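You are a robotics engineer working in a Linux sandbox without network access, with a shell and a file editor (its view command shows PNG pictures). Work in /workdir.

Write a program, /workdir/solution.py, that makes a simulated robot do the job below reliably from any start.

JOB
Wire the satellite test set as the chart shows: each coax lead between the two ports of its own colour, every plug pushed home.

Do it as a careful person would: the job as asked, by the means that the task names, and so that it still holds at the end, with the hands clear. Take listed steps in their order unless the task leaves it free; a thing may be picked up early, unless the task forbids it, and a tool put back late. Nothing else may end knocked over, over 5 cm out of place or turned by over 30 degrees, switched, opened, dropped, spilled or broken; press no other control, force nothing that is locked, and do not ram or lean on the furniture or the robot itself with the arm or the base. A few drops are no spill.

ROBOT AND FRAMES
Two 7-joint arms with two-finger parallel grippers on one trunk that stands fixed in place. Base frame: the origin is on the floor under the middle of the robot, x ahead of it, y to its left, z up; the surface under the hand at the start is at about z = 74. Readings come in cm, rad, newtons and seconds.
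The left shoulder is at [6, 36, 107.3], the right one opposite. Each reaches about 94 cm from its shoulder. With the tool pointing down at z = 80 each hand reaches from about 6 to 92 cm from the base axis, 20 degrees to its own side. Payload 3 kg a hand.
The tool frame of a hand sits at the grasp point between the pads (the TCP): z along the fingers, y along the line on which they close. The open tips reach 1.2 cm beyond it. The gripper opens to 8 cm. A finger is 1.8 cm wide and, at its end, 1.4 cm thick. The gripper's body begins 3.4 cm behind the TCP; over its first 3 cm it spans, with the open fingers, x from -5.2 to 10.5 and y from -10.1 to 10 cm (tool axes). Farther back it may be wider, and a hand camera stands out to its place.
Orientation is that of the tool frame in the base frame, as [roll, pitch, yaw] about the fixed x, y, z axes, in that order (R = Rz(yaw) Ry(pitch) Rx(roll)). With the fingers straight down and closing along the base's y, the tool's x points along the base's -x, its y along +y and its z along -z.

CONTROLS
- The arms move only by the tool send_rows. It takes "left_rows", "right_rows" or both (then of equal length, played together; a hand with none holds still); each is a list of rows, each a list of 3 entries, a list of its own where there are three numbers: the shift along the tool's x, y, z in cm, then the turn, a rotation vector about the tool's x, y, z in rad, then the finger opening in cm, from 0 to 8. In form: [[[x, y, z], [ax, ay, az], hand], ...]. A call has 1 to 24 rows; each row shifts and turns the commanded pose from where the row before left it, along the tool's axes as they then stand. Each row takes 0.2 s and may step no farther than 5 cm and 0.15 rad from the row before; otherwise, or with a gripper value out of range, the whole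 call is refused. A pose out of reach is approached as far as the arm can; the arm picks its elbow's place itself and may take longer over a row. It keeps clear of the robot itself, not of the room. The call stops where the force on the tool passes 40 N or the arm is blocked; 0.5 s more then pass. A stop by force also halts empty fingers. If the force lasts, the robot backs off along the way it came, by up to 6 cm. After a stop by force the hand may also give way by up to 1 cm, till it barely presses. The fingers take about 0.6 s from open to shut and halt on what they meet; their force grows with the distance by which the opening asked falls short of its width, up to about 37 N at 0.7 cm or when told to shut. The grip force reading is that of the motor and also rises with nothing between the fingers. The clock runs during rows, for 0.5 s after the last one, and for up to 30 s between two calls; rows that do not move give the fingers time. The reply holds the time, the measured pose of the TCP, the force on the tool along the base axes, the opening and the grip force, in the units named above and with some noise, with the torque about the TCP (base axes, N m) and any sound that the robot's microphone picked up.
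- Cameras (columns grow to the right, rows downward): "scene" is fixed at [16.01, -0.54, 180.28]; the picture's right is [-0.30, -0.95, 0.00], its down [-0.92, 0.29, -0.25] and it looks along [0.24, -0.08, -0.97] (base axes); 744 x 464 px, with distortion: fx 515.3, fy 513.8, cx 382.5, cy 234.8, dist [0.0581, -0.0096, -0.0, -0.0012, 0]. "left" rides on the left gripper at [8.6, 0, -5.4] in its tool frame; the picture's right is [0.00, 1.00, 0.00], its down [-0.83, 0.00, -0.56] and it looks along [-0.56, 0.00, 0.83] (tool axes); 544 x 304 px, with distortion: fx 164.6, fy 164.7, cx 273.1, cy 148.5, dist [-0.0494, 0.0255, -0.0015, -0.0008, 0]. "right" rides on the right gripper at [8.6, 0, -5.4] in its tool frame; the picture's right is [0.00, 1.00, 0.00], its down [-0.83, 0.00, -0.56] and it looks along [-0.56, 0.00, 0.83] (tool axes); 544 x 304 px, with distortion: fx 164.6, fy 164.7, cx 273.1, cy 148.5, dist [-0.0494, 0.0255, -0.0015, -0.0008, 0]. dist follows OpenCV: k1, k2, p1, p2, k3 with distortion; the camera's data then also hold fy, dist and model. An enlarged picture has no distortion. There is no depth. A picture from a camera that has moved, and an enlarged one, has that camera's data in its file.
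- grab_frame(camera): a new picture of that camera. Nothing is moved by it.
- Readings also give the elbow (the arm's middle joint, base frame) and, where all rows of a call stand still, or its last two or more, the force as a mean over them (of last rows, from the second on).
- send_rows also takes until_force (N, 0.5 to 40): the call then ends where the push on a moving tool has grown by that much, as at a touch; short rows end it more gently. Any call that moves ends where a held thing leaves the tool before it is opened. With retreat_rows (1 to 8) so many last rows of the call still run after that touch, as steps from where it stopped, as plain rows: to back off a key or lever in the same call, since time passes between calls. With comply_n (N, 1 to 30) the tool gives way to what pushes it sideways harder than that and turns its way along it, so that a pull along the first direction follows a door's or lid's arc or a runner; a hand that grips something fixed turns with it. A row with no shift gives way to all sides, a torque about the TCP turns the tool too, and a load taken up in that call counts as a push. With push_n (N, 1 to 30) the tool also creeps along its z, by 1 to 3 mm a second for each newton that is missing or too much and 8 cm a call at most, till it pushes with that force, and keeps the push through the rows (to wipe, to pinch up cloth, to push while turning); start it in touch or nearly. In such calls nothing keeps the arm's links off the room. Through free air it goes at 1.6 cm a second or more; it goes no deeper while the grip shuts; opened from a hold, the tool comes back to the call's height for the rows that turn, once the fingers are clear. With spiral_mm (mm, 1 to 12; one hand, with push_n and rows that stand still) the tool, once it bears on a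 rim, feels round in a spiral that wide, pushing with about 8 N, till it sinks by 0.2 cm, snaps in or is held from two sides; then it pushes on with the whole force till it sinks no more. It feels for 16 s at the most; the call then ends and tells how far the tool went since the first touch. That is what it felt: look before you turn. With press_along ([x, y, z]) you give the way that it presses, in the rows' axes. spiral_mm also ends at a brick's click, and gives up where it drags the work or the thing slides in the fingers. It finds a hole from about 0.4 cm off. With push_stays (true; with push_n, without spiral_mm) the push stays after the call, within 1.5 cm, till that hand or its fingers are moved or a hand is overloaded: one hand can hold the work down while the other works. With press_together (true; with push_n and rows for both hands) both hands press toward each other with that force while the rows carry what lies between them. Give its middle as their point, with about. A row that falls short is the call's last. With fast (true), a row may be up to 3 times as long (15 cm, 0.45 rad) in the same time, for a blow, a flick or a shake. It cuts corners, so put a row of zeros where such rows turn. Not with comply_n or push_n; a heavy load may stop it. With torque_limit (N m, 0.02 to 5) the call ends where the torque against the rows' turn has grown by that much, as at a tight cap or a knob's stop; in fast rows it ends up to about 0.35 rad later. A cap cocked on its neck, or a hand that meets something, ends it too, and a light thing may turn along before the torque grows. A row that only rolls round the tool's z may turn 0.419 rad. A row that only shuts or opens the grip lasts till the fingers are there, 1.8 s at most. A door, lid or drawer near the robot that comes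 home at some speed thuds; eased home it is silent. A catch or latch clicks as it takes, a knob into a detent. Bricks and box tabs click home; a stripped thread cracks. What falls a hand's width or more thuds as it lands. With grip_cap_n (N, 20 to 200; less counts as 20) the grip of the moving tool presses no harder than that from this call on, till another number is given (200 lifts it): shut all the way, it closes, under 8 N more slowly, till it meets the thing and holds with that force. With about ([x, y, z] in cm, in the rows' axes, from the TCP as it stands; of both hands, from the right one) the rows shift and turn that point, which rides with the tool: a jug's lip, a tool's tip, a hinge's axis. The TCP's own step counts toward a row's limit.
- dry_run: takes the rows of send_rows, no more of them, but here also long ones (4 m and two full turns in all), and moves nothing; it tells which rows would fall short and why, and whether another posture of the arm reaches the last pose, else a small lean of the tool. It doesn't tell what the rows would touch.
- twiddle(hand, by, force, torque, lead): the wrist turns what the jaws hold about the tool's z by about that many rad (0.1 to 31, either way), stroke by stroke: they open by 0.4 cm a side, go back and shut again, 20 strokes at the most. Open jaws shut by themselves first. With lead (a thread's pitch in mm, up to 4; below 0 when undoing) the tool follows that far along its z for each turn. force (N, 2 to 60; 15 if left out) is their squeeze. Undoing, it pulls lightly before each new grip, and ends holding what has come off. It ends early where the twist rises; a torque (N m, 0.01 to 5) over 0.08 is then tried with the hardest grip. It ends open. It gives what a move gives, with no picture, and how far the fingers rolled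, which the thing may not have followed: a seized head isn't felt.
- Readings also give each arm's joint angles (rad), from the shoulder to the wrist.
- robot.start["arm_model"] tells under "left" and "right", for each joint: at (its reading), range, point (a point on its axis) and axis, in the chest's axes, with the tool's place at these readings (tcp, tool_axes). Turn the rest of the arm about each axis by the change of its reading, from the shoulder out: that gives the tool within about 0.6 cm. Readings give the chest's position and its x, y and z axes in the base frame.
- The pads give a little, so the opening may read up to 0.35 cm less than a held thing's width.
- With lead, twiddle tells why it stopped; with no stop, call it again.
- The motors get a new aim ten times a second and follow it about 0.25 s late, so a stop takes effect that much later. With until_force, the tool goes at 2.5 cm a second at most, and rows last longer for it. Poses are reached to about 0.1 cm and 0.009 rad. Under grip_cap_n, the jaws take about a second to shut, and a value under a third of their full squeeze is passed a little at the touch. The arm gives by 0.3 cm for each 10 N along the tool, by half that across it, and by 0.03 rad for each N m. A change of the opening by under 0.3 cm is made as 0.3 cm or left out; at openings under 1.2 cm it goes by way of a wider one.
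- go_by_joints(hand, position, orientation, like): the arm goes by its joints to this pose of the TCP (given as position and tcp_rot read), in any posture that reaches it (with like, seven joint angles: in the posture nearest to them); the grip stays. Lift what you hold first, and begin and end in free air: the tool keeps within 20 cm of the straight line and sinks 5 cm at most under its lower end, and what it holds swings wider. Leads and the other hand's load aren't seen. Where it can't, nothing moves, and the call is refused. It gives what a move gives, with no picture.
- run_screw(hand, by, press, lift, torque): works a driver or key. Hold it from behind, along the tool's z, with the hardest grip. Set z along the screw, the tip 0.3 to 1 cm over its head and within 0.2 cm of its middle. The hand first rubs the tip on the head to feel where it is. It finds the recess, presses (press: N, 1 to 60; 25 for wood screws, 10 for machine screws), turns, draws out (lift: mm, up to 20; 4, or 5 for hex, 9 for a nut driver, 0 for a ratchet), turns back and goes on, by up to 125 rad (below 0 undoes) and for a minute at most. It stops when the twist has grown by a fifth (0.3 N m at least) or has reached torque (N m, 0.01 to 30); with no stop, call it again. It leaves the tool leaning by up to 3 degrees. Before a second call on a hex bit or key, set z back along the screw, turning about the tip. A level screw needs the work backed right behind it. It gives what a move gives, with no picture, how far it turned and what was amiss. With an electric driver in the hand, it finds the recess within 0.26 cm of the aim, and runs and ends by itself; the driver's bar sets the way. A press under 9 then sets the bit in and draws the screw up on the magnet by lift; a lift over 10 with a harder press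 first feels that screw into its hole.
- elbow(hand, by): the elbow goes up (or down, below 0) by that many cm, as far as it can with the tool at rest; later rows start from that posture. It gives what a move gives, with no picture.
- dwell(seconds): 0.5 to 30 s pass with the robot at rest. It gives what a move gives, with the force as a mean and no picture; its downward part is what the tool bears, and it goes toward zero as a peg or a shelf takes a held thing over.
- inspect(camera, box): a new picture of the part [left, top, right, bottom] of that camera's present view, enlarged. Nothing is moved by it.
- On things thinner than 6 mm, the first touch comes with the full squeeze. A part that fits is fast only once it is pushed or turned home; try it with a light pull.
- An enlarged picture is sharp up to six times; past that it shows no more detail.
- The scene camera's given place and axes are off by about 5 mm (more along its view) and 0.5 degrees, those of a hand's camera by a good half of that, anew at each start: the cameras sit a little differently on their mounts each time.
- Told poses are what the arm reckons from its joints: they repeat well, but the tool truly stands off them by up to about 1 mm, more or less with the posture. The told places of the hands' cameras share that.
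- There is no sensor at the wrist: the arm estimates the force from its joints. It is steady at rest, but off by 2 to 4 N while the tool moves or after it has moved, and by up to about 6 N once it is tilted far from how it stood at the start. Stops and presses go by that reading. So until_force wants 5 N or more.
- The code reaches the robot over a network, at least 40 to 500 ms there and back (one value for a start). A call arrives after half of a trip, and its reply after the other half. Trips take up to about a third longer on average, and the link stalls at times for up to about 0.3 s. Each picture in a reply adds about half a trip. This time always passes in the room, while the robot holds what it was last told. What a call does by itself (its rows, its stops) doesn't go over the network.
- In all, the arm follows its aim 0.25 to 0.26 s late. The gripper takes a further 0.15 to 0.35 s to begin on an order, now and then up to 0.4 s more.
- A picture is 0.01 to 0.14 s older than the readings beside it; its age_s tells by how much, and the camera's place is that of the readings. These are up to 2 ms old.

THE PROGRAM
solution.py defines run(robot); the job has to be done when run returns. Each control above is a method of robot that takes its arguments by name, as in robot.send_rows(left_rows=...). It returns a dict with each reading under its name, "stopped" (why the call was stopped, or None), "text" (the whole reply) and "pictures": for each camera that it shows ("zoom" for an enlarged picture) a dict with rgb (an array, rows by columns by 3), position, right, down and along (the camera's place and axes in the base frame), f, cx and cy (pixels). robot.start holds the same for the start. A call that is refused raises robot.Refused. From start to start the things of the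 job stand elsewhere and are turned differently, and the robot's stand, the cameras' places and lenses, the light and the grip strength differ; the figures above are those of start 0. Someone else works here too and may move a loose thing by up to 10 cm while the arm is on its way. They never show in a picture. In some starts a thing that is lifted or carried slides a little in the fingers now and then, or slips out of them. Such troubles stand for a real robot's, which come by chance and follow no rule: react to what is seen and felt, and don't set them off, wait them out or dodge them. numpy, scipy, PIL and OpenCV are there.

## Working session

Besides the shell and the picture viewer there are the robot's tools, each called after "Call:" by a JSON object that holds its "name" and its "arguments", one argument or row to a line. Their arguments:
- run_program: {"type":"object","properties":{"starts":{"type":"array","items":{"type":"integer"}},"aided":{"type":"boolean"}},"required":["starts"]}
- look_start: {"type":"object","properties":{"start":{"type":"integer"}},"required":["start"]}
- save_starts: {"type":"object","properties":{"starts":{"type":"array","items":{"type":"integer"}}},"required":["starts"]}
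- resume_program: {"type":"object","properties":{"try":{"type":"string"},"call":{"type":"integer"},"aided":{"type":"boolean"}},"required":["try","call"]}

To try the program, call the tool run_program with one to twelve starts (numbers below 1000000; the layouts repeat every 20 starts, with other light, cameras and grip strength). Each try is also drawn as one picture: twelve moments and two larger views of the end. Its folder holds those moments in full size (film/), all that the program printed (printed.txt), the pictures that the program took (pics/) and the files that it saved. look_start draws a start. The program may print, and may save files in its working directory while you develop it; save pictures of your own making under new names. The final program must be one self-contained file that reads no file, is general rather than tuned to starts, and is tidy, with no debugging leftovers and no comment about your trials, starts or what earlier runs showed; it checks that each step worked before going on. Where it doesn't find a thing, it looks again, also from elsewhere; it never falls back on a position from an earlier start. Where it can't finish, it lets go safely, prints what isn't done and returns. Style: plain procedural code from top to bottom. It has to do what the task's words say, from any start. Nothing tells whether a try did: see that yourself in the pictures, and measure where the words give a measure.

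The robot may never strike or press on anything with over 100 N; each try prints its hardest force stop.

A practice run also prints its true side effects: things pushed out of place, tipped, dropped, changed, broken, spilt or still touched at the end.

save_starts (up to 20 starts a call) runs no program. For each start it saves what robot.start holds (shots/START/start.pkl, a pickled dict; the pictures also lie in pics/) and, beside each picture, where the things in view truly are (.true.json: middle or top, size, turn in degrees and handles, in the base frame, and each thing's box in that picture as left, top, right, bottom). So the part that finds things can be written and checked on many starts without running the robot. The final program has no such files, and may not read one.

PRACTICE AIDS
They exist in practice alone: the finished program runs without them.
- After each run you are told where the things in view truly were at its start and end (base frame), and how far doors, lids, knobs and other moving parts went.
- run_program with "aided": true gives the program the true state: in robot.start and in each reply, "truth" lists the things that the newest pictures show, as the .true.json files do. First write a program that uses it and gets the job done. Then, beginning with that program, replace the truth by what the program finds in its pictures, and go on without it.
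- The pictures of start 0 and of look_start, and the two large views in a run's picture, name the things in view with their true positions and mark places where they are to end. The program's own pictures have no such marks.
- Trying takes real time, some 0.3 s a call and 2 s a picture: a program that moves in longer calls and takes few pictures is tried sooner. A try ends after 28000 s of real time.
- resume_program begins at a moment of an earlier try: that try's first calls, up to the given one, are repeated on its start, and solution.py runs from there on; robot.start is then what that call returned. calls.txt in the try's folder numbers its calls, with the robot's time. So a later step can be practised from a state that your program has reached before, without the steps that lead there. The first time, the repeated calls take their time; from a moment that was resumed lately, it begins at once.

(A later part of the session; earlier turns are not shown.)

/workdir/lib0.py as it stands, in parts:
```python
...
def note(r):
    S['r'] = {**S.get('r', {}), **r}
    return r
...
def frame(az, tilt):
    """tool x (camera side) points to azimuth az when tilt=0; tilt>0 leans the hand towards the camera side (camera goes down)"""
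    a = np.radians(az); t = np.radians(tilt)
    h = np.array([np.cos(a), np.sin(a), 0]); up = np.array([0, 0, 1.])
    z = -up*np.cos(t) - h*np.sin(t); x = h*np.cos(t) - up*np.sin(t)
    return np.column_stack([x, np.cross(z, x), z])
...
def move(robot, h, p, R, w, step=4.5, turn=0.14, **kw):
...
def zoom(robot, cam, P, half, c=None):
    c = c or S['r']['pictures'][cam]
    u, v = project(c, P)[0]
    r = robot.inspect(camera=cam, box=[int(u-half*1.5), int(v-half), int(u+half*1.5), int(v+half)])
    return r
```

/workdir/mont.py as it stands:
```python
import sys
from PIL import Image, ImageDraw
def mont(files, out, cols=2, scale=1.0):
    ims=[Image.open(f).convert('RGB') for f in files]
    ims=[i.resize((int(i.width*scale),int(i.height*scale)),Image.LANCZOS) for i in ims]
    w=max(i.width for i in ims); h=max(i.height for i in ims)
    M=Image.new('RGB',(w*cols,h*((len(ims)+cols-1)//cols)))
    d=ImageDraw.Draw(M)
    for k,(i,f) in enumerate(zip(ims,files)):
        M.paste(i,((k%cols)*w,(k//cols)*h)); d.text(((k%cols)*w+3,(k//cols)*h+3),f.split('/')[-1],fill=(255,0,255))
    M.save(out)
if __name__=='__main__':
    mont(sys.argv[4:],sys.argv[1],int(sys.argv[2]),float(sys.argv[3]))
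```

View /workdir/v/a.png

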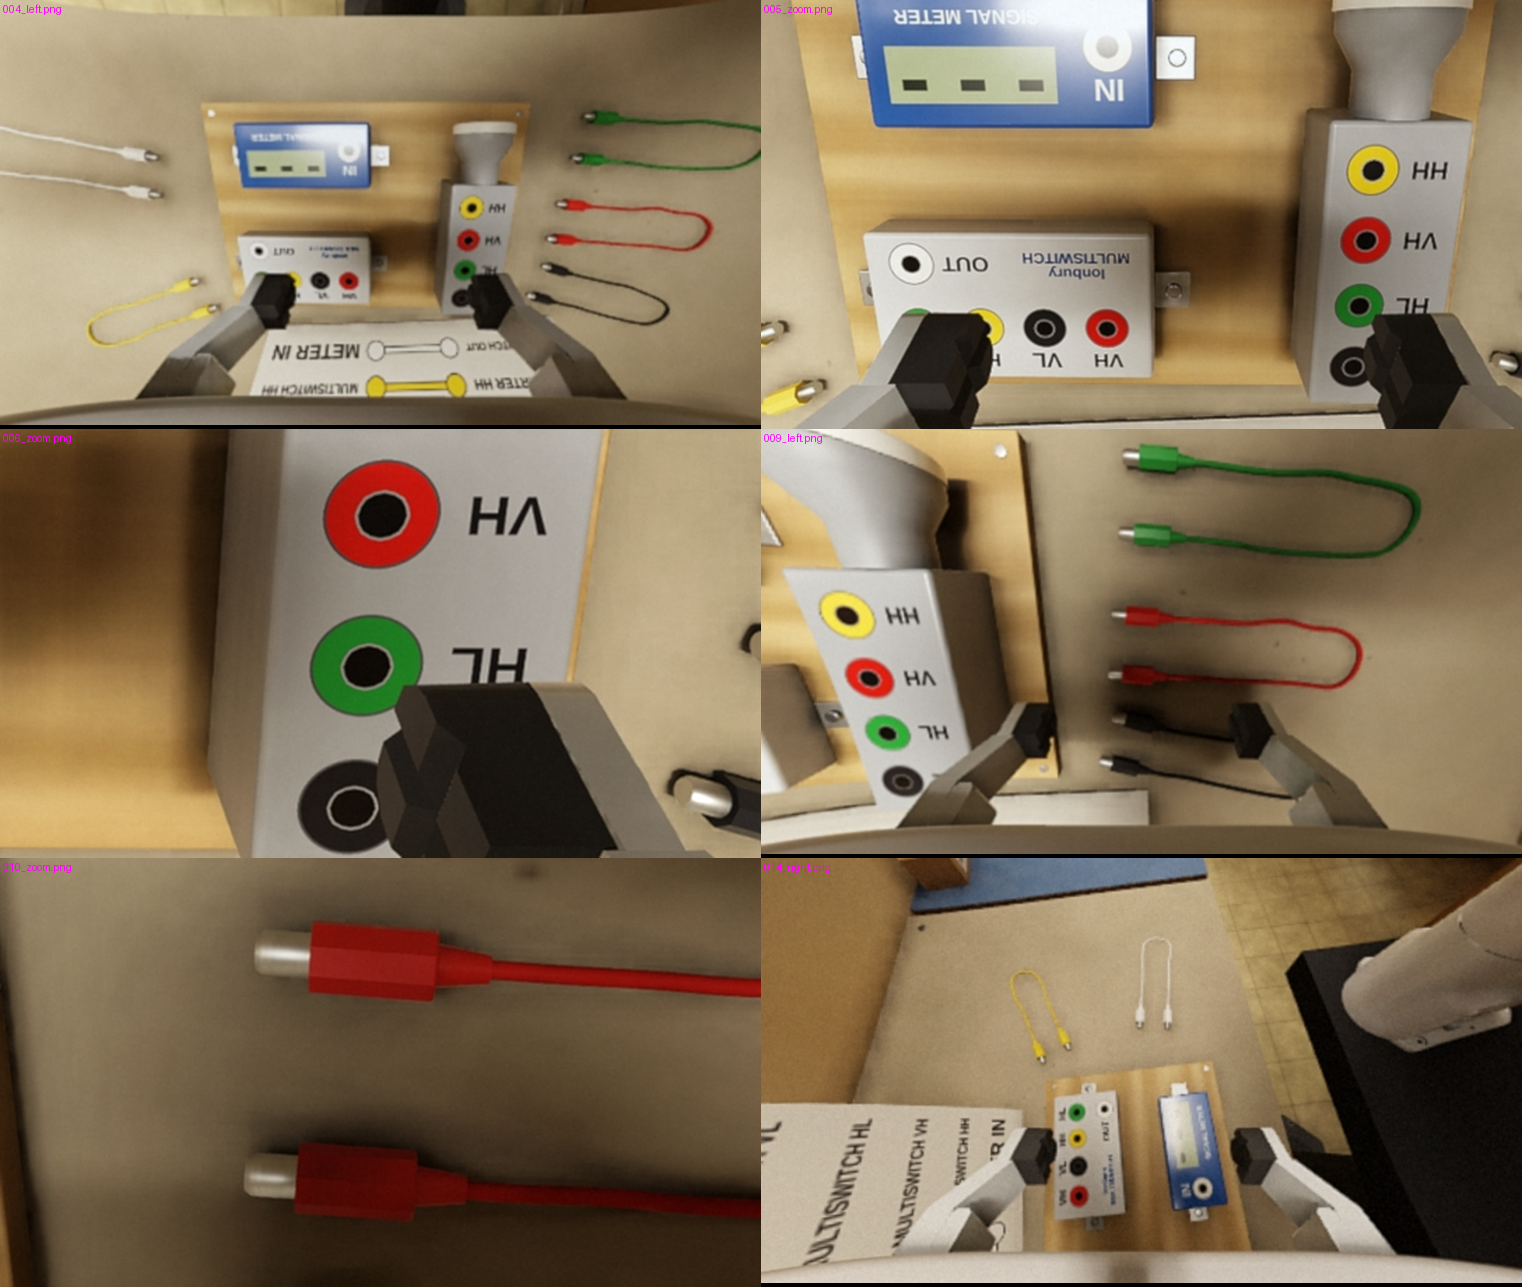

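```bash
cd /workdir; cat > ex1.py <<'EOF'
def run(robot):
    note(robot.start)
    r = move(robot, 'left', [50, 15, 100], frame(180, 0), 1.4)
    r = move(robot, 'right', [50, -15, 100], frame(270, 45), 8)
    r = note(robot.grab_frame(camera='right')); c = r['pictures']['right']
    r = zoom(robot, 'right', [50, 15, 104], 40, c)
    r = move(robot, 'left', [50, 15, 100], frame(270, 0), 1.4)
    r = zoom(robot, 'right', [50, 15, 104], 40, c)
    r = move(robot, 'left', [50, 15, 100], frame(180, 0), 1.4)
    r = move(robot, 'left', [50, 15, 100], frame(90, 0), 1.4)
    r = zoom(robot, 'right', [50, 15, 104], 40, c)
    r = zoom(robot, 'right', [50, 15, 101], 15, c)
    r = move(robot, 'left', [50, 15, 100], frame(180, 0), 8)
    r = move(robot, 'right', [45, -45, 105], frame(180, 0), 8)
    for p, az, t in [([55,-8,92],180,-20), ([50,3,90],180,0), ([55,-18,88],180,-20), ([52,0,90],120,0), ([52,-14,88],120,0), ([50,-14,88],220,0)]:
        r = move(robot, 'left', p, frame(az, t), 8)
        r = note(robot.grab_frame(camera='left'))
        r = robot.inspect(camera='left', box=[136, 30, 408, 182])
EOF
cat lib0.py ex1.py > solution.py
```

```text
(no output)
```

Call:
{"name": "run_program", "arguments": {
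  "starts": [0]
}}

```text
start 0: the program ran to its end; ended at 50 s after 30 calls; force stops 0; side effects: none; picture: runs/004_start0/film.png
truly, at the start (base frame, cm): black coax lead middle [65.3, 26.2, 74.3]; black coax plug middle [59.9, 16.4, 74.7], turned -17.0 degrees; black coax plug middle [64.5, 15.1, 74.7], turned -17.0 degrees; green coax lead middle [43.4, 28.6, 74.3]; green coax plug middle [40.0, 18.0, 74.7], turned -5.0 degrees; green coax plug middle [44.8, 17.6, 74.7], turned -5.0 degrees; red coax lead middle [54.0, 27.5, 74.3]; red coax plug middle [50.6, 16.8, 74.7], turned -5.0 degrees; red coax plug middle [55.4, 16.4, 74.7], turned -5.0 degrees; yellow coax lead middle [69.0, -45.4, 74.3]; yellow coax plug middle [62.6, -36.2, 74.7], turned 22.0 degrees; yellow coax plug middle [67.1, -34.4, 74.7], turned 22.0 degrees; white coax lead middle [45.0, -49.2, 74.3]; white coax plug middle [44.4, -38.0, 74.7], turned -9.0 degrees; white coax plug middle [49.1, -38.8, 74.7], turned -9.0 degrees; wiring chart middle [78.2, -3.4, 87.3], turned -87.0 degrees
truly, at the end (base frame, cm): black coax lead middle [65.3, 26.2, 74.3]; black coax plug middle [59.9, 16.4, 74.7], turned -17.0 degrees; black coax plug middle [64.5, 15.1, 74.7], turned -17.0 degrees; green coax lead middle [43.4, 28.6, 74.3]; green coax plug middle [40.0, 18.0, 74.7], turned -5.0 degrees; green coax plug middle [44.8, 17.6, 74.7], turned -5.0 degrees; red coax lead middle [54.0, 27.5, 74.3]; red coax plug middle [50.6, 16.8, 74.7], turned -5.0 degrees; yellow coax lead middle [69.0, -45.4, 74.3]; yellow coax plug middle [62.6, -36.2, 74.7], turned 22.0 degrees; yellow coax plug middle [67.1, -34.4, 74.7], turned 22.0 degrees; white coax lead middle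 [45.0, -49.2, 74.3]; white coax plug middle [44.4, -38.0, 74.7], turned -9.0 degrees; white coax plug middle [49.1, -38.8, 74.7], turned -9.0 degrees; wiring chart middle [78.2, -3.4, 87.3], turned -87.0 degrees
left at [49.95 15.01 99.97] err [-0.05  0.01 -0.03] 0.004 F [0.5, 1.8, -0.2] w 1.41 None q [0.274, -0.091, 0.171, 2.372, 0.021, 0.857, 0.435]
right at [ 50.01 -14.98 100.04] err [0.01 0.02 0.04] 0.006 F [-1.5, 0.2, 0.6] w 7.99 None q [0.466, -0.108, -0.208, 2.48, 1.07, 0.866, -2.082]
left at [ 50.01  14.88 100.02] err [ 0.01 -0.12  0.02] 0.005 F [1.9, 0.6, 0.3] w 1.41 None q [0.201, -0.087, 0.246, 2.365, 0.024, 0.864, 1.997]
left at [ 49.98  15.02 100.03] err [-0.02  0.02  0.03] 0.004 F [1.7, -0.1, 0.1] w 1.41 None q [0.265, -0.089, 0.178, 2.368, 0.024, 0.862, 0.424]
left at [ 49.99  15.01 100.03] err [-0.01  0.01  0.03] 0.008 F [1.4, -1.3, -0.6] w 1.41 None q [0.33, -0.089, 0.115, 2.368, 0.01, 0.86, -1.127]
left at [ 49.97  15.02 100.01] err [-0.03  0.02  0.01] 0.007 F [1.7, 0.9, 1.2] w 7.99 None q [0.257, -0.091, 0.187, 2.374, 0.026, 0.855, 0.429]
right at [ 45.03 -45.04 105.01] err [ 0.03 -0.04  0.01] 0.006 F [-2.0, 2.5, 1.5] w 7.99 None q [-0.279, -0.428, 0.049, 2.567, 0.028, 0.998, -0.251]
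left at [54.94 -8.   91.96] err [-0.06  0.   -0.04] 0.003 F [0.4, -0.8, 0.8] w 7.99 None q [0.452, 0.677, 0.286, 1.475, 0.044, 1.281, 0.682]
left at [50.    2.96 90.04] err [ 0.   -0.04  0.04] 0.004 F [0.8, -1.2, 2.7] w 7.99 None q [0.417, 0.262, 0.225, 2.22, -0.086, 0.667, 0.703]
left at [ 54.99 -17.93  87.97] err [-0.01  0.07 -0.03] 0.006 F [1.9, -0.4, 2.1] w 7.99 None q [0.613, 1.007, 0.286, 1.004, 0.002, 1.401, 0.799]
left at [51.96 -0.04 89.93] err [-0.04 -0.04 -0.07] 0.01 F [2.6, -0.4, 2.1] w 7.99 None q [0.265, 0.367, 0.407, 2.094, -0.213, 0.712, -0.243]
left at [ 52.11 -13.99  87.88] err [ 0.11  0.01 -0.12] 0.01 F [1.6, 1.0, 3.0] w 7.99 None q [0.501, 0.667, 0.379, 1.665, -0.298, 0.876, -0.042]
left at [ 49.98 -14.    88.07] err [-0.02  0.    0.07] 0.004 F [0.9, 0.4, 0.8] w 7.99 None q [0.792, 0.581, 0.065, 1.751, -0.051, 0.808, 1.583]
```

```bash
cd /workdir; ls runs/004_start0/pics/*.png; python3 mont.py v/a.png 2 1.4 $(ls runs/004_start0/pics/*.png | sed -n 5,8p);  python3 mont.py v/b.png 3 1 $(ls runs/004_start0/pics/*.png | sed -n 9,30p)
```

```text
runs/004_start0/pics/000_left.png
runs/004_start0/pics/000_right.png
runs/004_start0/pics/000_scene.png
runs/004_start0/pics/004_right.png
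runs/004_start0/pics/005_zoom.png
runs/004_start0/pics/007_zoom.png
runs/004_start0/pics/012_zoom.png
runs/004_start0/pics/013_zoom.png
runs/004_start0/pics/018_left.png
runs/004_start0/pics/019_zoom.png
runs/004_start0/pics/022_left.png
runs/004_start0/pics/023_zoom.png
runs/004_start0/pics/025_left.png
runs/004_start0/pics/026_zoom.png
runs/004_start0/pics/029_left.png
runs/004_start0/pics/030_zoom.png
runs/004_start0/pics/032_left.png
runs/004_start0/pics/033_zoom.png
runs/004_start0/pics/036_left.png
runs/004_start0/pics/037_zoom.png
```

View /workdir/v/a.png

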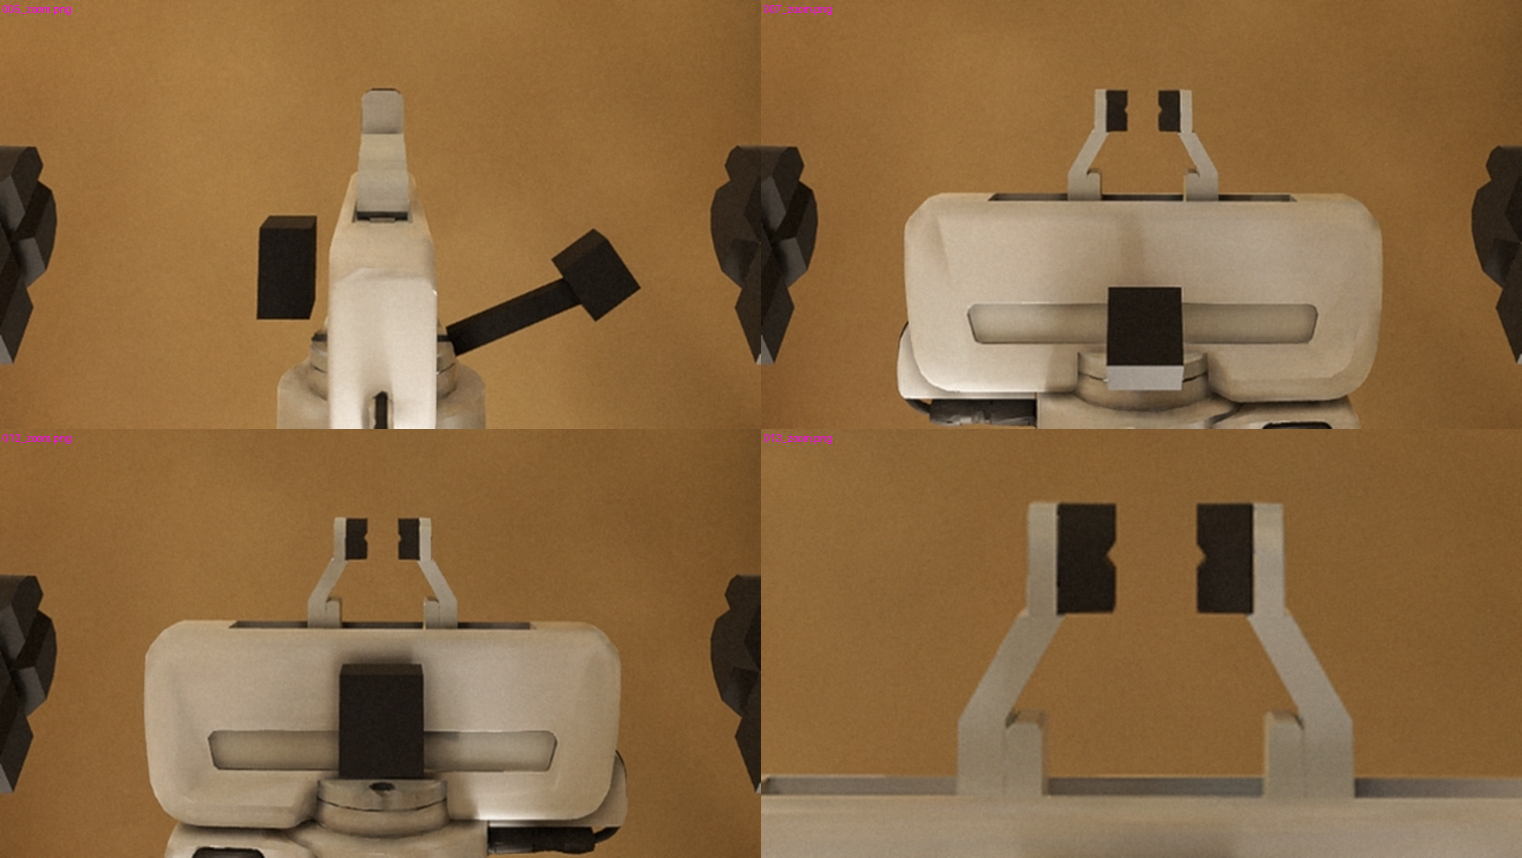

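View /workdir/v/b.png

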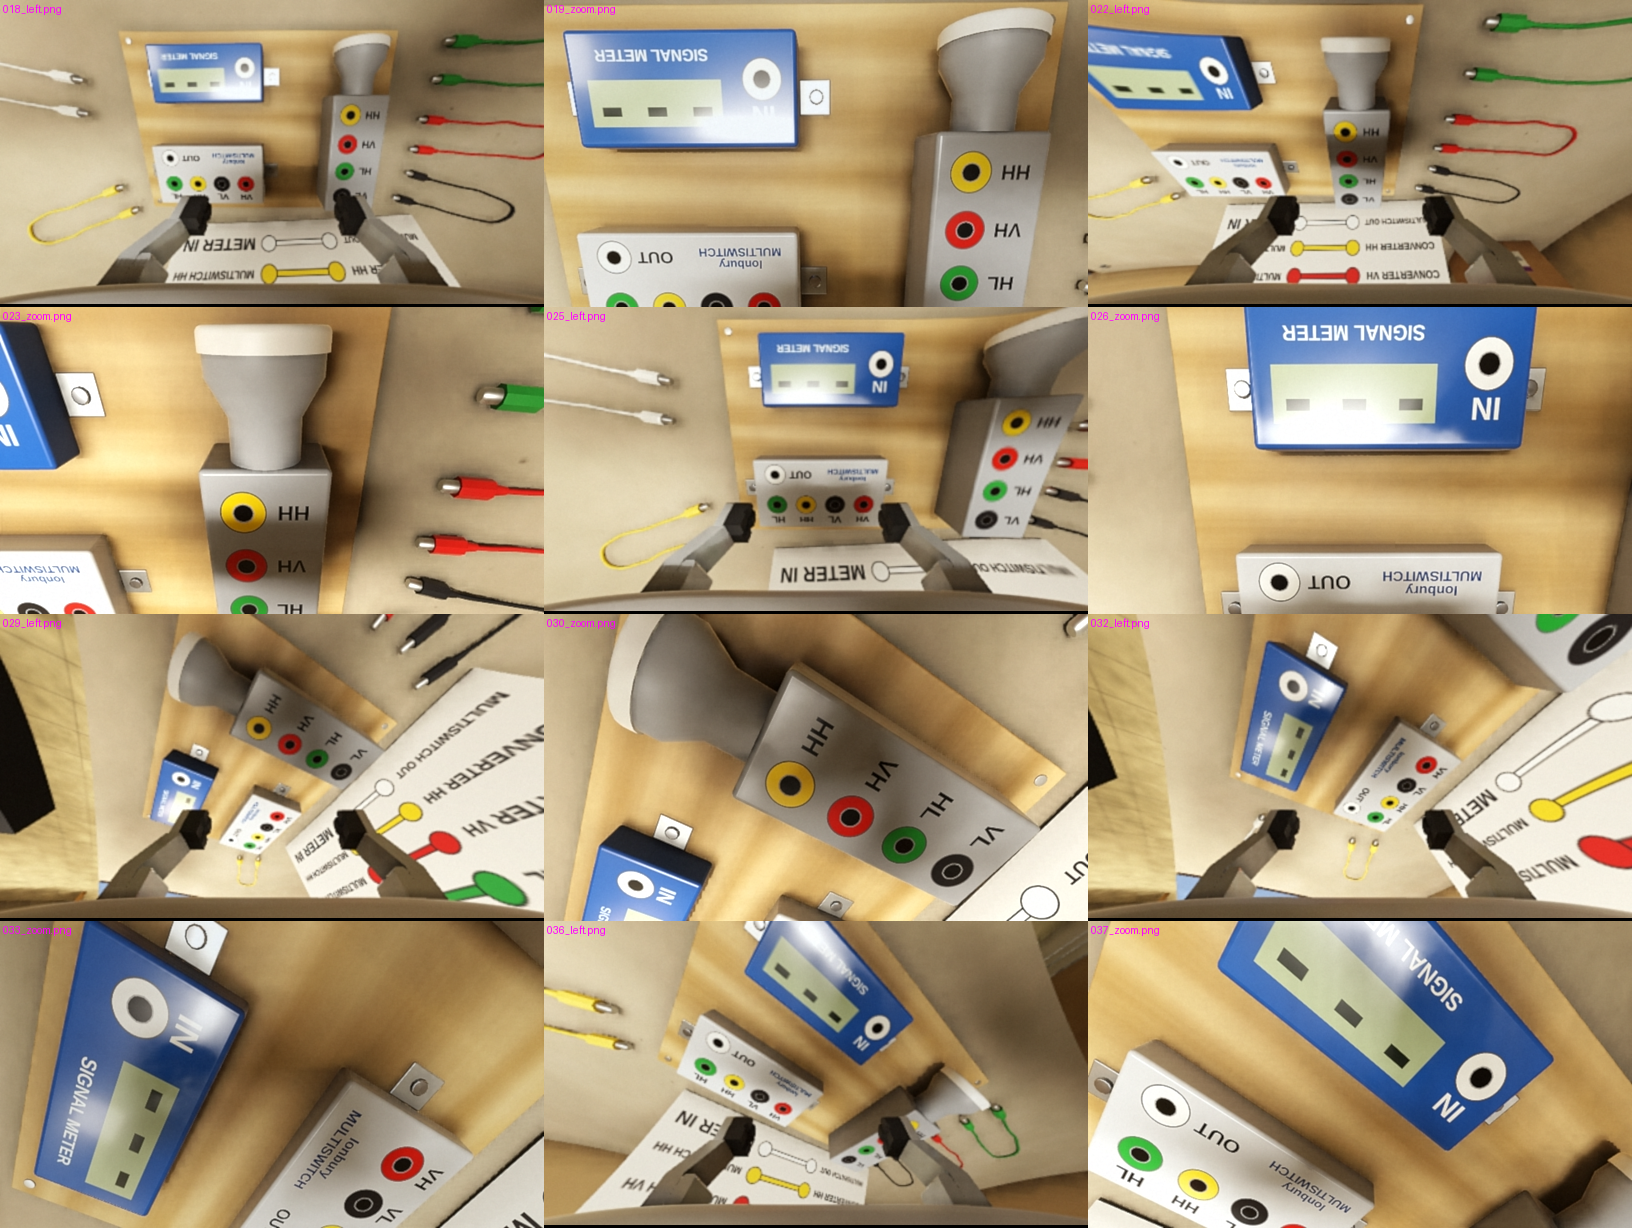

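```bash
cd /workdir; cat > dev.py <<'EOF'
import json, numpy as np, cv2
from PIL import Image
np.set_printoptions(precision=2, suppress=True, linewidth=200)
def load(p):
    p=p.replace('.png','')
    c=json.load(open(p+'.json'))
    for k in ('position','right','down','along','dist'):
        if k in c: c[k]=np.array(c[k],float)
    c['rgb']=np.array(Image.open(p+'.png').convert('RGB'))
    return c
def ray(c,uv):
    uv=np.array(uv,float).reshape(-1,1,2)
    K=np.array([[c['f'],0,c['cx']],[0,c.get('fy',c['f']),c['cy']],[0,0,1]])
    n=cv2.undistortPoints(uv,K,c.get('dist',np.zeros(5))).reshape(-1,2)
    d=n[:,:1]*c['right']+n[:,1:]*c['down']+c['along']
    return d/np.linalg.norm(d,axis=1,keepdims=True)
def hit(c,uv,axis,val):
    d=ray(c,uv); t=(val-c['position'][axis])/d[:,axis]
    return c['position']+d*t[:,None]
def tri(obs):
    A=np.zeros((3,3)); b=np.zeros(3)
    for c,uv in obs:
        d=ray(c,uv)[0]; M=np.eye(3)-np.outer(d,d); A+=M; b+=M@c['position']
    return np.linalg.solve(A,b)
EOF
python3 -c "
from dev import *
c=load('runs/004_start0/pics/005_zoom')
def f(n,uv,y):
    p=hit(c,np.array(uv)/1.4,1,y)[0]; print(n,'x',round(50-p[0],2),'z',round(100-p[2],2))
f('tip L',(363,91),13);f('tip R',(403,91),13);f('pad end',(363,134),13)
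f('box near tl',(259,227),13.4);f('box near tr',(316,227),13.4);f('box near bl',(257,319),13.4)
f('cam1',(598,236),13.5);f('cam2',(640,288),13.5);f('cam3',(596,320),13.5);f('cam4',(555,268),13.5)
f('palm', (330,240),6);f('palm', (436,240),6); f('palm top',(352,175),23); f('palm top',(415,175),23)
f('flange',(278,385),15);f('flange',(486,385),15);f('flange',(311,335),15)
c=load('runs/004_start0/pics/013_zoom')
for n,uv in [('tip in',(1116,503)),('tip out',(1029,503)),('pad end',(1116,612)),('pad back',(1058,612)),('knee',(958,718)),('palm',(958,797)),('inner',(1045,730))]:
    f(n,(uv[0]-761,uv[1]-429),14.1)
c=load('runs/004_start0/pics/012_zoom')
f('palm',(146,650-429),13);f('palm',(620,650-429),13);f('palm',(380,630-429),13.6);f('box',(340,678-429),9.8);f('box',(423,678-429),9.8)
c=load('runs/004_start0/pics/007_zoom')
f('cam',(1108-761,288),5.5);f('cam',(1182-761,288),5.5)
L=lambda n:load('runs/004_start0/pics/'+n)
a,b,d,e,g,h,i,j=[L(n) for n in ['019_zoom','023_zoom','026_zoom','030_zoom','033_zoom','037_zoom','025_left','018_left']]
o=lambda c,x,y:(c,(x%544,y%307))
print('C HH',tri([o(a,971,172),o(b,243,513),o(e,790,785)]))
print('C VH',tri([o(a,965,230),o(b,246,566),o(e,850,817)]))
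print('C HL',tri([o(a,959,283),o(b,249,609),o(e,904,845)]))
print('C VL',tri([o(i,986,520),o(e,952,871)]))
print('IN',tri([o(a,762,79),o(d,1489,363),o(e,636,885),o(g,140,1008),o(h,1480,1078)]))
print('OUT',tri([o(a,614,257),o(d,1279,582),o(h,1165,1106)]))
print('M HL',tri([o(h,1139,1154),o(i,777,504),o(j,174,184)]))
print('M HH',tri([o(h,1198,1185),o(i,806,504),o(j,198,184)]))
print('M VL',tri([o(g,363,1204),o(i,835,504),o(j,222,184)]))
print('M VH',tri([o(g,402,1165),o(i,864,504),o(j,246,184)]))
print('board screw',tri([o(g,29,1184),o(i,728,331),o(j,128,41)]))
print('board screw2',tri([o(e,1040,780),o(L('022_left'),1388,192)]))
"

```

```text
tip L x -0.83 z 1.41
tip R x 0.88 z 1.42
pad end x -0.82 z -0.38
box near tl x -5.19 z -4.23
box near tr x -2.78 z -4.22
box near bl x -5.16 z -7.85
cam1 x 9.11 z -4.55
cam2 x 10.77 z -6.6
cam3 x 8.88 z -7.86
cam4 x 7.25 z -5.83
palm x -1.76 z -3.38
palm x 1.84 z -3.37
palm top x -1.62 z -3.2
palm top x 1.74 z -3.19
flange x -4.41 z -10.9
flange x 4.44 z -10.86
flange x -3.04 z -8.91
tip in x -0.64 z 1.45
tip out x -2.09 z 1.45
pad end x -0.63 z -0.32
pad back x -1.59 z -0.32
knee x -3.21 z -2.02
palm x -3.19 z -3.26
inner x -1.78 z -2.2
palm x -9.86 z -3.95
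palm x 9.94 z -3.87
palm x -0.08 z -3.2
box x -1.59 z -4.41
box x 1.57 z -4.4
cam x -1.14 z -4.81
cam x 1.31 z -4.79
C HH [49.57  1.28 80.17]
C VH [53.14  1.29 80.21]
C HL [56.75  1.31 80.17]
C VL [60.34  1.28 80.18]
IN [ 43.92 -11.52  78.12]
OUT [ 55.73 -22.91  77.63]
M HL [ 59.7  -22.92  77.71]
M HH [ 59.7  -19.29  77.68]
M VL [ 59.67 -15.69  77.73]
M VH [ 59.61 -12.08  77.85]
board screw [ 39.86 -27.69  75.31]
board screw2 [63.75  7.71 75.84]
```

```bash
cd /workdir; cat > kin.py <<'EOF'
import numpy as np, pickle
from scipy.spatial.transform import Rotation as Rot
def rot(a, t):
    K = np.array([[0,-a[2],a[1]],[a[2],0,-a[0]],[-a[1],a[0],0]])
    return np.eye(3)+np.sin(t)*K+(1-np.cos(t))*K@K
def make(start, h):
    m = start['arm_model'][h]; c = np.array(start['chest position']); A = np.array(start['chest axes']).T
    ax = np.array(m['axis'])@A.T; ax /= np.linalg.norm(ax, axis=1, keepdims=True)
    return dict(at=np.array(m['at']), axis=ax, point=np.array(m['point'])@A.T+c, lim=np.array(m['range']),
                tcp=A@m['tcp']+c, R=A@np.array(m['tool_axes']).T)
def fk(m, q):
    R = np.eye(3); t = np.zeros(3); axes = []; pts = []
    for a, p, d in zip(m['axis'], m['point'], q-m['at']):
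        axes.append(R@a); pts.append(R@p+t)
        Q = rot(a, d); t = t+R@(p-Q@p); R = R@Q
    return R@m['tcp']+t, R@m['R'], np.array(axes), np.array(pts)
def ik(m, p, R, q0, margin=0.1, it=60):
    q = np.array(q0, float)
    for _ in range(it):
        p1, R1, ax, pts = fk(m, q)
        e = np.r_[(p-p1)/30, Rot.from_matrix(R@R1.T).as_rotvec()]
        if np.linalg.norm(e) < 1e-3: return q, True
        J = np.vstack([np.cross(ax, p1-pts).T/30, ax.T])
        dq = J.T@np.linalg.solve(J@J.T+0.002*np.eye(6), e)
        dq *= min(1, 0.4/np.abs(dq).max())
        q = np.clip(q+dq, m['lim'][:,0]+margin, m['lim'][:,1]-margin)
    return q, False
EOF
cat > t1.py <<'EOF'
from kin import *; from lib0 import frame
d=pickle.load(open('shots/0/start.pkl','rb'))
M={h:make(d,h) for h in ('left','right')}
print(fk(M['left'],np.array([0.792, 0.581, 0.065, 1.751, -0.051, 0.808, 1.583]))[:2], frame(220,0))
def test(h,p,azs,t):
    print(h,p,t)
    for az in azs:
        R0=frame(180,0); q=M[h]['at']
        ok=True
        for s in np.linspace(0.2,1,5):
            q,ok=ik(M[h],np.array(p,float),frame(180+(az-180)*s,t*s),q)
        print('   ',az,ok,q, fk(M[h],q)[3][[3,5]].ravel())
test('left',[55,17,75.5],[240,270,300],-50)
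test('left',[70,17,75.5],[240,270,300],-50)
test('left',[35,35,75.5],[240,270,300],-50)
test('left',[57,1,82],[60,90,135,180,225,270],40)
test('left',[60,-23,80],[90,135,180,200,225],40)
test('left',[67,-26,80],[90,135,180,200,225],40)
test('right',[60,-36,75.5],[60,90,120],-50)
test('right',[60,-20,80],[135,180,225,270],40)
test('right',[50,15,82],[135,180,225,270],40)
EOF
python3 t1.py
```

```text
(array([ 49.94, -14.03,  88.06]), array([[-0.76, -0.65,  0.  ],
       [-0.65,  0.76, -0.  ],
       [-0.  , -0.  , -1.  ]])) [[-0.77 -0.64  0.  ]
 [-0.64  0.77  0.  ]
 [ 0.    0.   -1.  ]]
left [55, 17, 75.5] -50
    240 True [-0.14  0.75  0.3   1.98  0.72  0.97  0.59] [ 33.31  37.44 125.13  56.35  29.1   94.41]
    270 True [-0.31  0.7   0.5   2.19  1.21  0.6   0.53] [ 31.77  40.13 126.92  50.57  27.97  94.64]
    300 True [-0.47  0.76  0.72  2.21  2.12  0.31 -0.01] [ 31.89  43.11 125.87  49.94  25.86  95.54]
left [70, 17, 75.5] -50
    240 True [-0.07  1.1   0.24  1.28  0.58  1.27  0.81] [ 37.83  36.38 114.53  70.46  30.55  93.45]
    270 True [-0.17  0.93  0.36  1.67  0.92  0.77  0.86] [ 36.01  38.3  119.94  63.3   29.19  93.2 ]
    300 True [-0.33  0.95  0.65  1.81  1.46  0.24  0.65] [ 35.56  40.88 120.27  59.7   24.17  94.17]
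left [35, 35, 75.5] -50
    240 True [-0.32  0.44  0.06  2.57  0.7   0.95  0.14] [ 25.97  41.98 132.43  39.07  44.49  95.48]
    270 True [-0.49  0.39  0.16  2.71  1.17  0.83  0.09] [ 23.87  44.07 133.41  34.2   45.22  95.53]
    300 True [-0.63  0.37  0.28  2.82  1.77  0.78 -0.07] [ 22.42  45.21 133.98  30.39  44.14  95.53]
left [57, 1, 82] 40
    60 True [-0.54  1.18  1.09  1.89 -0.45  0.74 -1.48] [ 36.04  45.6  115.7   56.36  17.41  97.36]
    90 True [-0.56  1.09  1.    2.11 -0.66  0.24 -0.88] [ 35.16  46.06 117.98  50.2   18.58  94.27]
    135 False [ 0.61  0.66 -0.16  2.23 -0.58 -0.48  0.35] [ 27.85  22.35 127.36  45.27  17.03  92.56]
    180 True [ 1.46  0.84 -0.95  2.15 -0.92 -0.16  1.84] [ 15.49  10.05 124.72  45.49   9.48  99.36]
    225 True [ 1.36  0.76 -0.67  1.95 -0.43  0.63  1.98] [ 16.5   11.15 125.72  43.77  -0.81 100.09]
    270 True [ 1.53  1.29 -1.11  1.48  0.52  1.38  1.98] [ 14.67   4.96 112.62  48.92  -9.64 100.09]
left [60, -23, 80] 40
    90 True [ 0.14  1.31  0.87  1.37 -0.52  0.35 -0.79] [ 36.68  25.26 110.29  53.77  -4.93  91.86]
    135 True [ 0.76  1.02 -0.01  1.45 -0.71 -0.05  0.69] [ 28.68  14.46 116.69  50.86  -5.96  91.5 ]
    180 True [ 1.08  1.05 -0.29  1.31 -0.71  0.49  1.57] [ 22.75   9.4  116.17  46.72 -14.2   95.88]
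    200 True [ 1.09  1.15 -0.26  1.08 -0.6   0.85  1.74] [ 22.61   8.45 112.96  45.59 -19.    96.81]
    225 False [ 1.23  1.38 -0.62  0.74 -0.06  1.25  1.83] [ 21.4    7.2  106.79  44.51 -23.16  97.48]
left [67, -26, 80] 40
    90 True [ 0.51  1.44  0.55  0.71  0.09  0.66 -1.15] [ 31.99  16.43 104.6   58.96  -9.9   93.53]
    135 True [ 0.78  1.26  0.02  1.03 -0.08  0.15  0.07] [ 29.14  13.04 109.27  53.25 -11.42  90.21]
    180 True [ 1.07  1.46 -0.57  0.67 -0.08  0.69  1.15] [ 25.28   9.85 103.99  50.99 -17.97  93.58]
    200 False [ 1.12  1.47 -0.66  0.6  -0.02  0.97  1.45] [ 24.45   9.25 104.08  48.95 -20.38  96.  ]
    225 False [ 1.15  1.43 -0.63  0.62 -0.01  1.26  1.78] [ 23.62   8.59 105.1   47.38 -21.76  97.54]
right [60, -36, 75.5] -50
    60 True [-0.49  0.65  0.34  2.18  1.5   0.63  0.46] [ 29.71 -45.52 127.63  51.23 -43.39  94.84]
    90 True [-0.37  0.72  0.16  1.99  0.96  0.96  0.56] [ 31.6  -44.5  125.7   55.36 -47.05  94.53]
    120 True [-0.26  0.84  0.07  1.72  0.59  1.29  0.47] [ 34.21 -42.87 122.24  61.94 -47.38  94.8 ]
right [60, -20, 80] 40
    135 True [ 1.33  0.82 -0.92  2.27 -0.38  0.18  1.8 ] [ 18.73 -11.8  125.15  45.6  -17.73  97.12]
    180 False [ 0.99  0.76 -0.66  2.43 -0.11 -0.48  0.73] [ 24.64 -16.66 125.86  41.63 -25.85  91.66]
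    225 True [-0.34  0.71  0.39  2.36 -0.65 -0.45 -0.21] [ 31.88 -41.7  126.38  44.64 -32.8   90.32]
    270 True [-0.96  1.08  1.03  2.19 -0.45  0.41 -1.35] [ 28.91 -56.44 118.43  51.4  -34.76  94.63]
right [50, 15, 82] 40
    135 True [ 1.51  0.95 -0.63  1.56 -0.21  0.95  1.98] [ 12.69  -6.78 120.26  36.78  16.8  100.1 ]
    180 False [ 1.22  0.7  -0.36  1.88 -1.09  0.38  1.98] [ 17.66 -12.35 126.55  39.38   6.93 100.11]
    225 False [ 1.37  0.89 -0.74  1.95 -0.91 -0.48  1.27] [ 17.05  -9.34 122.58  45.14  -1.75  96.2 ]
    270 True [-0.13  1.09  0.88  1.94 -0.9   0.12 -0.39] [ 36.98 -33.55 117.28  46.63  -4.53  92.63]
```

```bash
cd /workdir; cat > ex1.py <<'EOF'
def snap(robot, cam, P, half):
    c = robot.grab_frame(camera=cam)['pictures'][cam]
    zoom(robot, cam, P, half, c)
def run(robot):
    note(robot.start)
    r = move(robot, 'right', [52, -25, 92], frame(270, 20), 8)
    az = 265; d = np.array([np.cos(np.radians(az)), np.sin(np.radians(az)), 0])
    g = np.array([55.4, 16.4, 75.6]) - 0.75*d
    R = frame(az, -50)
    r = move(robot, 'left', g+[0,0,8], R, 3.5)
    snap(robot, 'left', g, 40)
    r = move(robot, 'left', g+[0,0,1], R, 3.5)
    r = move(robot, 'left', g, R, 3.5, step=0.5, until_force=8)
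    snap(robot, 'left', g, 40)
    r = move(robot, 'left', g, R, 0)
    print(r['text'])
    snap(robot, 'left', g, 40)
    r = move(robot, 'left', g+[0,0,12], R, 0)
    snap(robot, 'left', g+[0,0,12], 40)
    snap(robot, 'right', g+[0,0,8], 50)
    r = move(robot, 'left', [53.2, 6, 90], frame(225, 0), 0)
    snap(robot, 'right', g+[0,0,8], 50)
    port = np.array([53.15, 1.3, 80.2])
    h = np.array([-1., 0, 0])
    R = frame(180, 40)
    r = move(robot, 'left', port+0.9*h+[0,0,5], R, 0)
    snap(robot, 'right', port+[0,0,3], 26)
    snap(robot, 'left', port+[0,0,3], 40)
    robot.grab_frame(camera='scene')
EOF
cat lib0.py ex1.py > solution.py
```

```text
(no output)
```

Call:
{"name": "run_program", "arguments": {
  "starts": [0]
}}

```text
start 0: the program ran to its end; ended at 32 s after 25 calls; force stops 0; side effects: sat red lead b is still touched; picture: runs/005_start0/film.png
truly, at the start (base frame, cm): black coax lead middle [65.3, 26.2, 74.3]; black coax plug middle [59.9, 16.4, 74.7], turned -17.0 degrees; black coax plug middle [64.5, 15.1, 74.7], turned -17.0 degrees; green coax lead middle [43.4, 28.6, 74.3]; green coax plug middle [40.0, 18.0, 74.7], turned -5.0 degrees; green coax plug middle [44.8, 17.6, 74.7], turned -5.0 degrees; red coax lead middle [54.0, 27.5, 74.3]; red coax plug middle [50.6, 16.8, 74.7], turned -5.0 degrees; red coax plug middle [55.4, 16.4, 74.7], turned -5.0 degrees; yellow coax lead middle [69.0, -45.4, 74.3]; yellow coax plug middle [62.6, -36.2, 74.7], turned 22.0 degrees; yellow coax plug middle [67.1, -34.4, 74.7], turned 22.0 degrees; white coax lead middle [45.0, -49.2, 74.3]; white coax plug middle [44.4, -38.0, 74.7], turned -9.0 degrees; white coax plug middle [49.1, -38.8, 74.7], turned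 -9.0 degrees; wiring chart middle [78.2, -3.4, 87.3], turned -87.0 degrees
truly, at the end (base frame, cm): black coax lead middle [65.3, 26.2, 74.3]; black coax plug middle [59.9, 16.4, 74.7], turned -17.0 degrees; black coax plug middle [64.5, 15.1, 74.7], turned -17.0 degrees; green coax lead middle [43.4, 28.6, 74.3]; green coax plug middle [44.8, 17.6, 74.7], turned -5.0 degrees; red coax lead middle [59.5, 6.6, 83.0]; red coax plug middle [50.4, 14.4, 75.0], turned 93.0 degrees; red coax plug middle [53.1, 1.3, 84.4], turned -157.0 degrees; yellow coax lead middle [69.0, -45.4, 74.3]; yellow coax plug middle [62.6, -36.2, 74.7], turned 22.0 degrees; yellow coax plug middle [67.1, -34.4, 74.7], turned 22.0 degrees; white coax lead middle [45.0, -49.2, 74.3]; white coax plug middle [44.4, -38.0, 74.7], turned -9.0 degrees; white coax plug middle [49.1, -38.8, 74.7], turned -9.0 degrees; wiring chart middle [78.2, -3.4, 87.3], turned -87.0 degrees
right at [ 52.   -24.94  92.03] err [0.   0.06 0.03] 0.006 F [-2.5, -0.1, 0.9] w 7.99 None q [0.229, 0.023, -0.056, 2.494, 0.586, 0.648, -1.873]
left at [55.52 17.22 83.63] err [0.05 0.07 0.03] 0.003 F [1.1, -0.2, 2.0] w 3.55 None q [0.0, 0.438, 0.162, 2.227, 1.203, 0.881, 0.635]
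left at [55.41 17.13 76.6 ] err [-0.06 -0.02  0.  ] 0.003 F [1.0, -0.5, 1.5] w 3.55 None q [-0.003, 0.621, 0.171, 2.152, 1.257, 0.826, 0.511]
left at [55.5  17.1  75.58] err [ 0.03 -0.05 -0.02] 0.002 F [0.5, -1.2, 3.3] w 3.55 None q [-0.002, 0.648, 0.173, 2.138, 1.264, 0.817, 0.499]
left at [55.54 17.18 75.59] err [ 0.07  0.03 -0.01] 0.009 F [1.3, -0.7, 3.4] w 1.29 None q [0.0, 0.649, 0.169, 2.135, 1.255, 0.82, 0.513]
t: 14.5
left_position: [55.54, 17.18, 75.59]
left_tcp_rot: [3.129, -0.871, -1.651]
left_wrist_force: [1.3, -0.7, 3.4]
left_ft_torque: [0.29, -0.16, -0.07]
left_gripper_width: 1.29
left_finger_force: 36.6
left_joint angles: [0.0, 0.649, 0.169, 2.135, 1.255, 0.82, 0.513]
left_elbow: [31.61, 34.6, 127.61]
right_position: [52.01, -24.96, 92.05]
right_tcp_rot: [-3.142, 0.344, -1.576]
right_wrist_force: [-1.5, 1.0, 1.0]
right_ft_torque: [-0.42, -0.07, 0.06]
right_gripper_width: 7.99
right_finger_force: 0.2
right_joint angles: [0.229, 0.023, -0.056, 2.494, 0.585, 0.648, -1.869]
right_elbow: [14.8, -34.39, 138.72]
left joints allow a turn about the tool's z of: [5.585, -1.571]
chest position: [-0.02, -0.01, 107.31]
chest axes: [[1.0, 0.0, 0.0], [0.0, 1.0, 0.0], [0.0, 0.0, 1.0]]
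left at [55.34 17.15 87.63] err [-0.13  0.    0.03] 0.006 F [1.7, -1.5, 0.5] w 1.29 None q [-0.002, 0.333, 0.164, 2.264, 1.162, 0.911, 0.712]
left at [53.22  5.94 90.07] err [ 0.02 -0.06  0.07] 0.009 F [1.8, -0.5, 0.2] w 1.29 None q [0.518, 0.276, 0.047, 2.19, -0.017, 0.668, 1.368]
left at [52.25  1.37 85.17] err [ 0.    0.07 -0.03] 0.008 F [3.1, -0.4, 0.4] w 1.29 None q [1.609, 0.689, -1.035, 2.265, -1.162, -0.086, 2.028]
```

```bash
cd /workdir; python3 mont.py v/a.png 3 1 $(ls runs/005_start0/pics/*.png | sed -n 4,21p)
```

```text
(no output)
```

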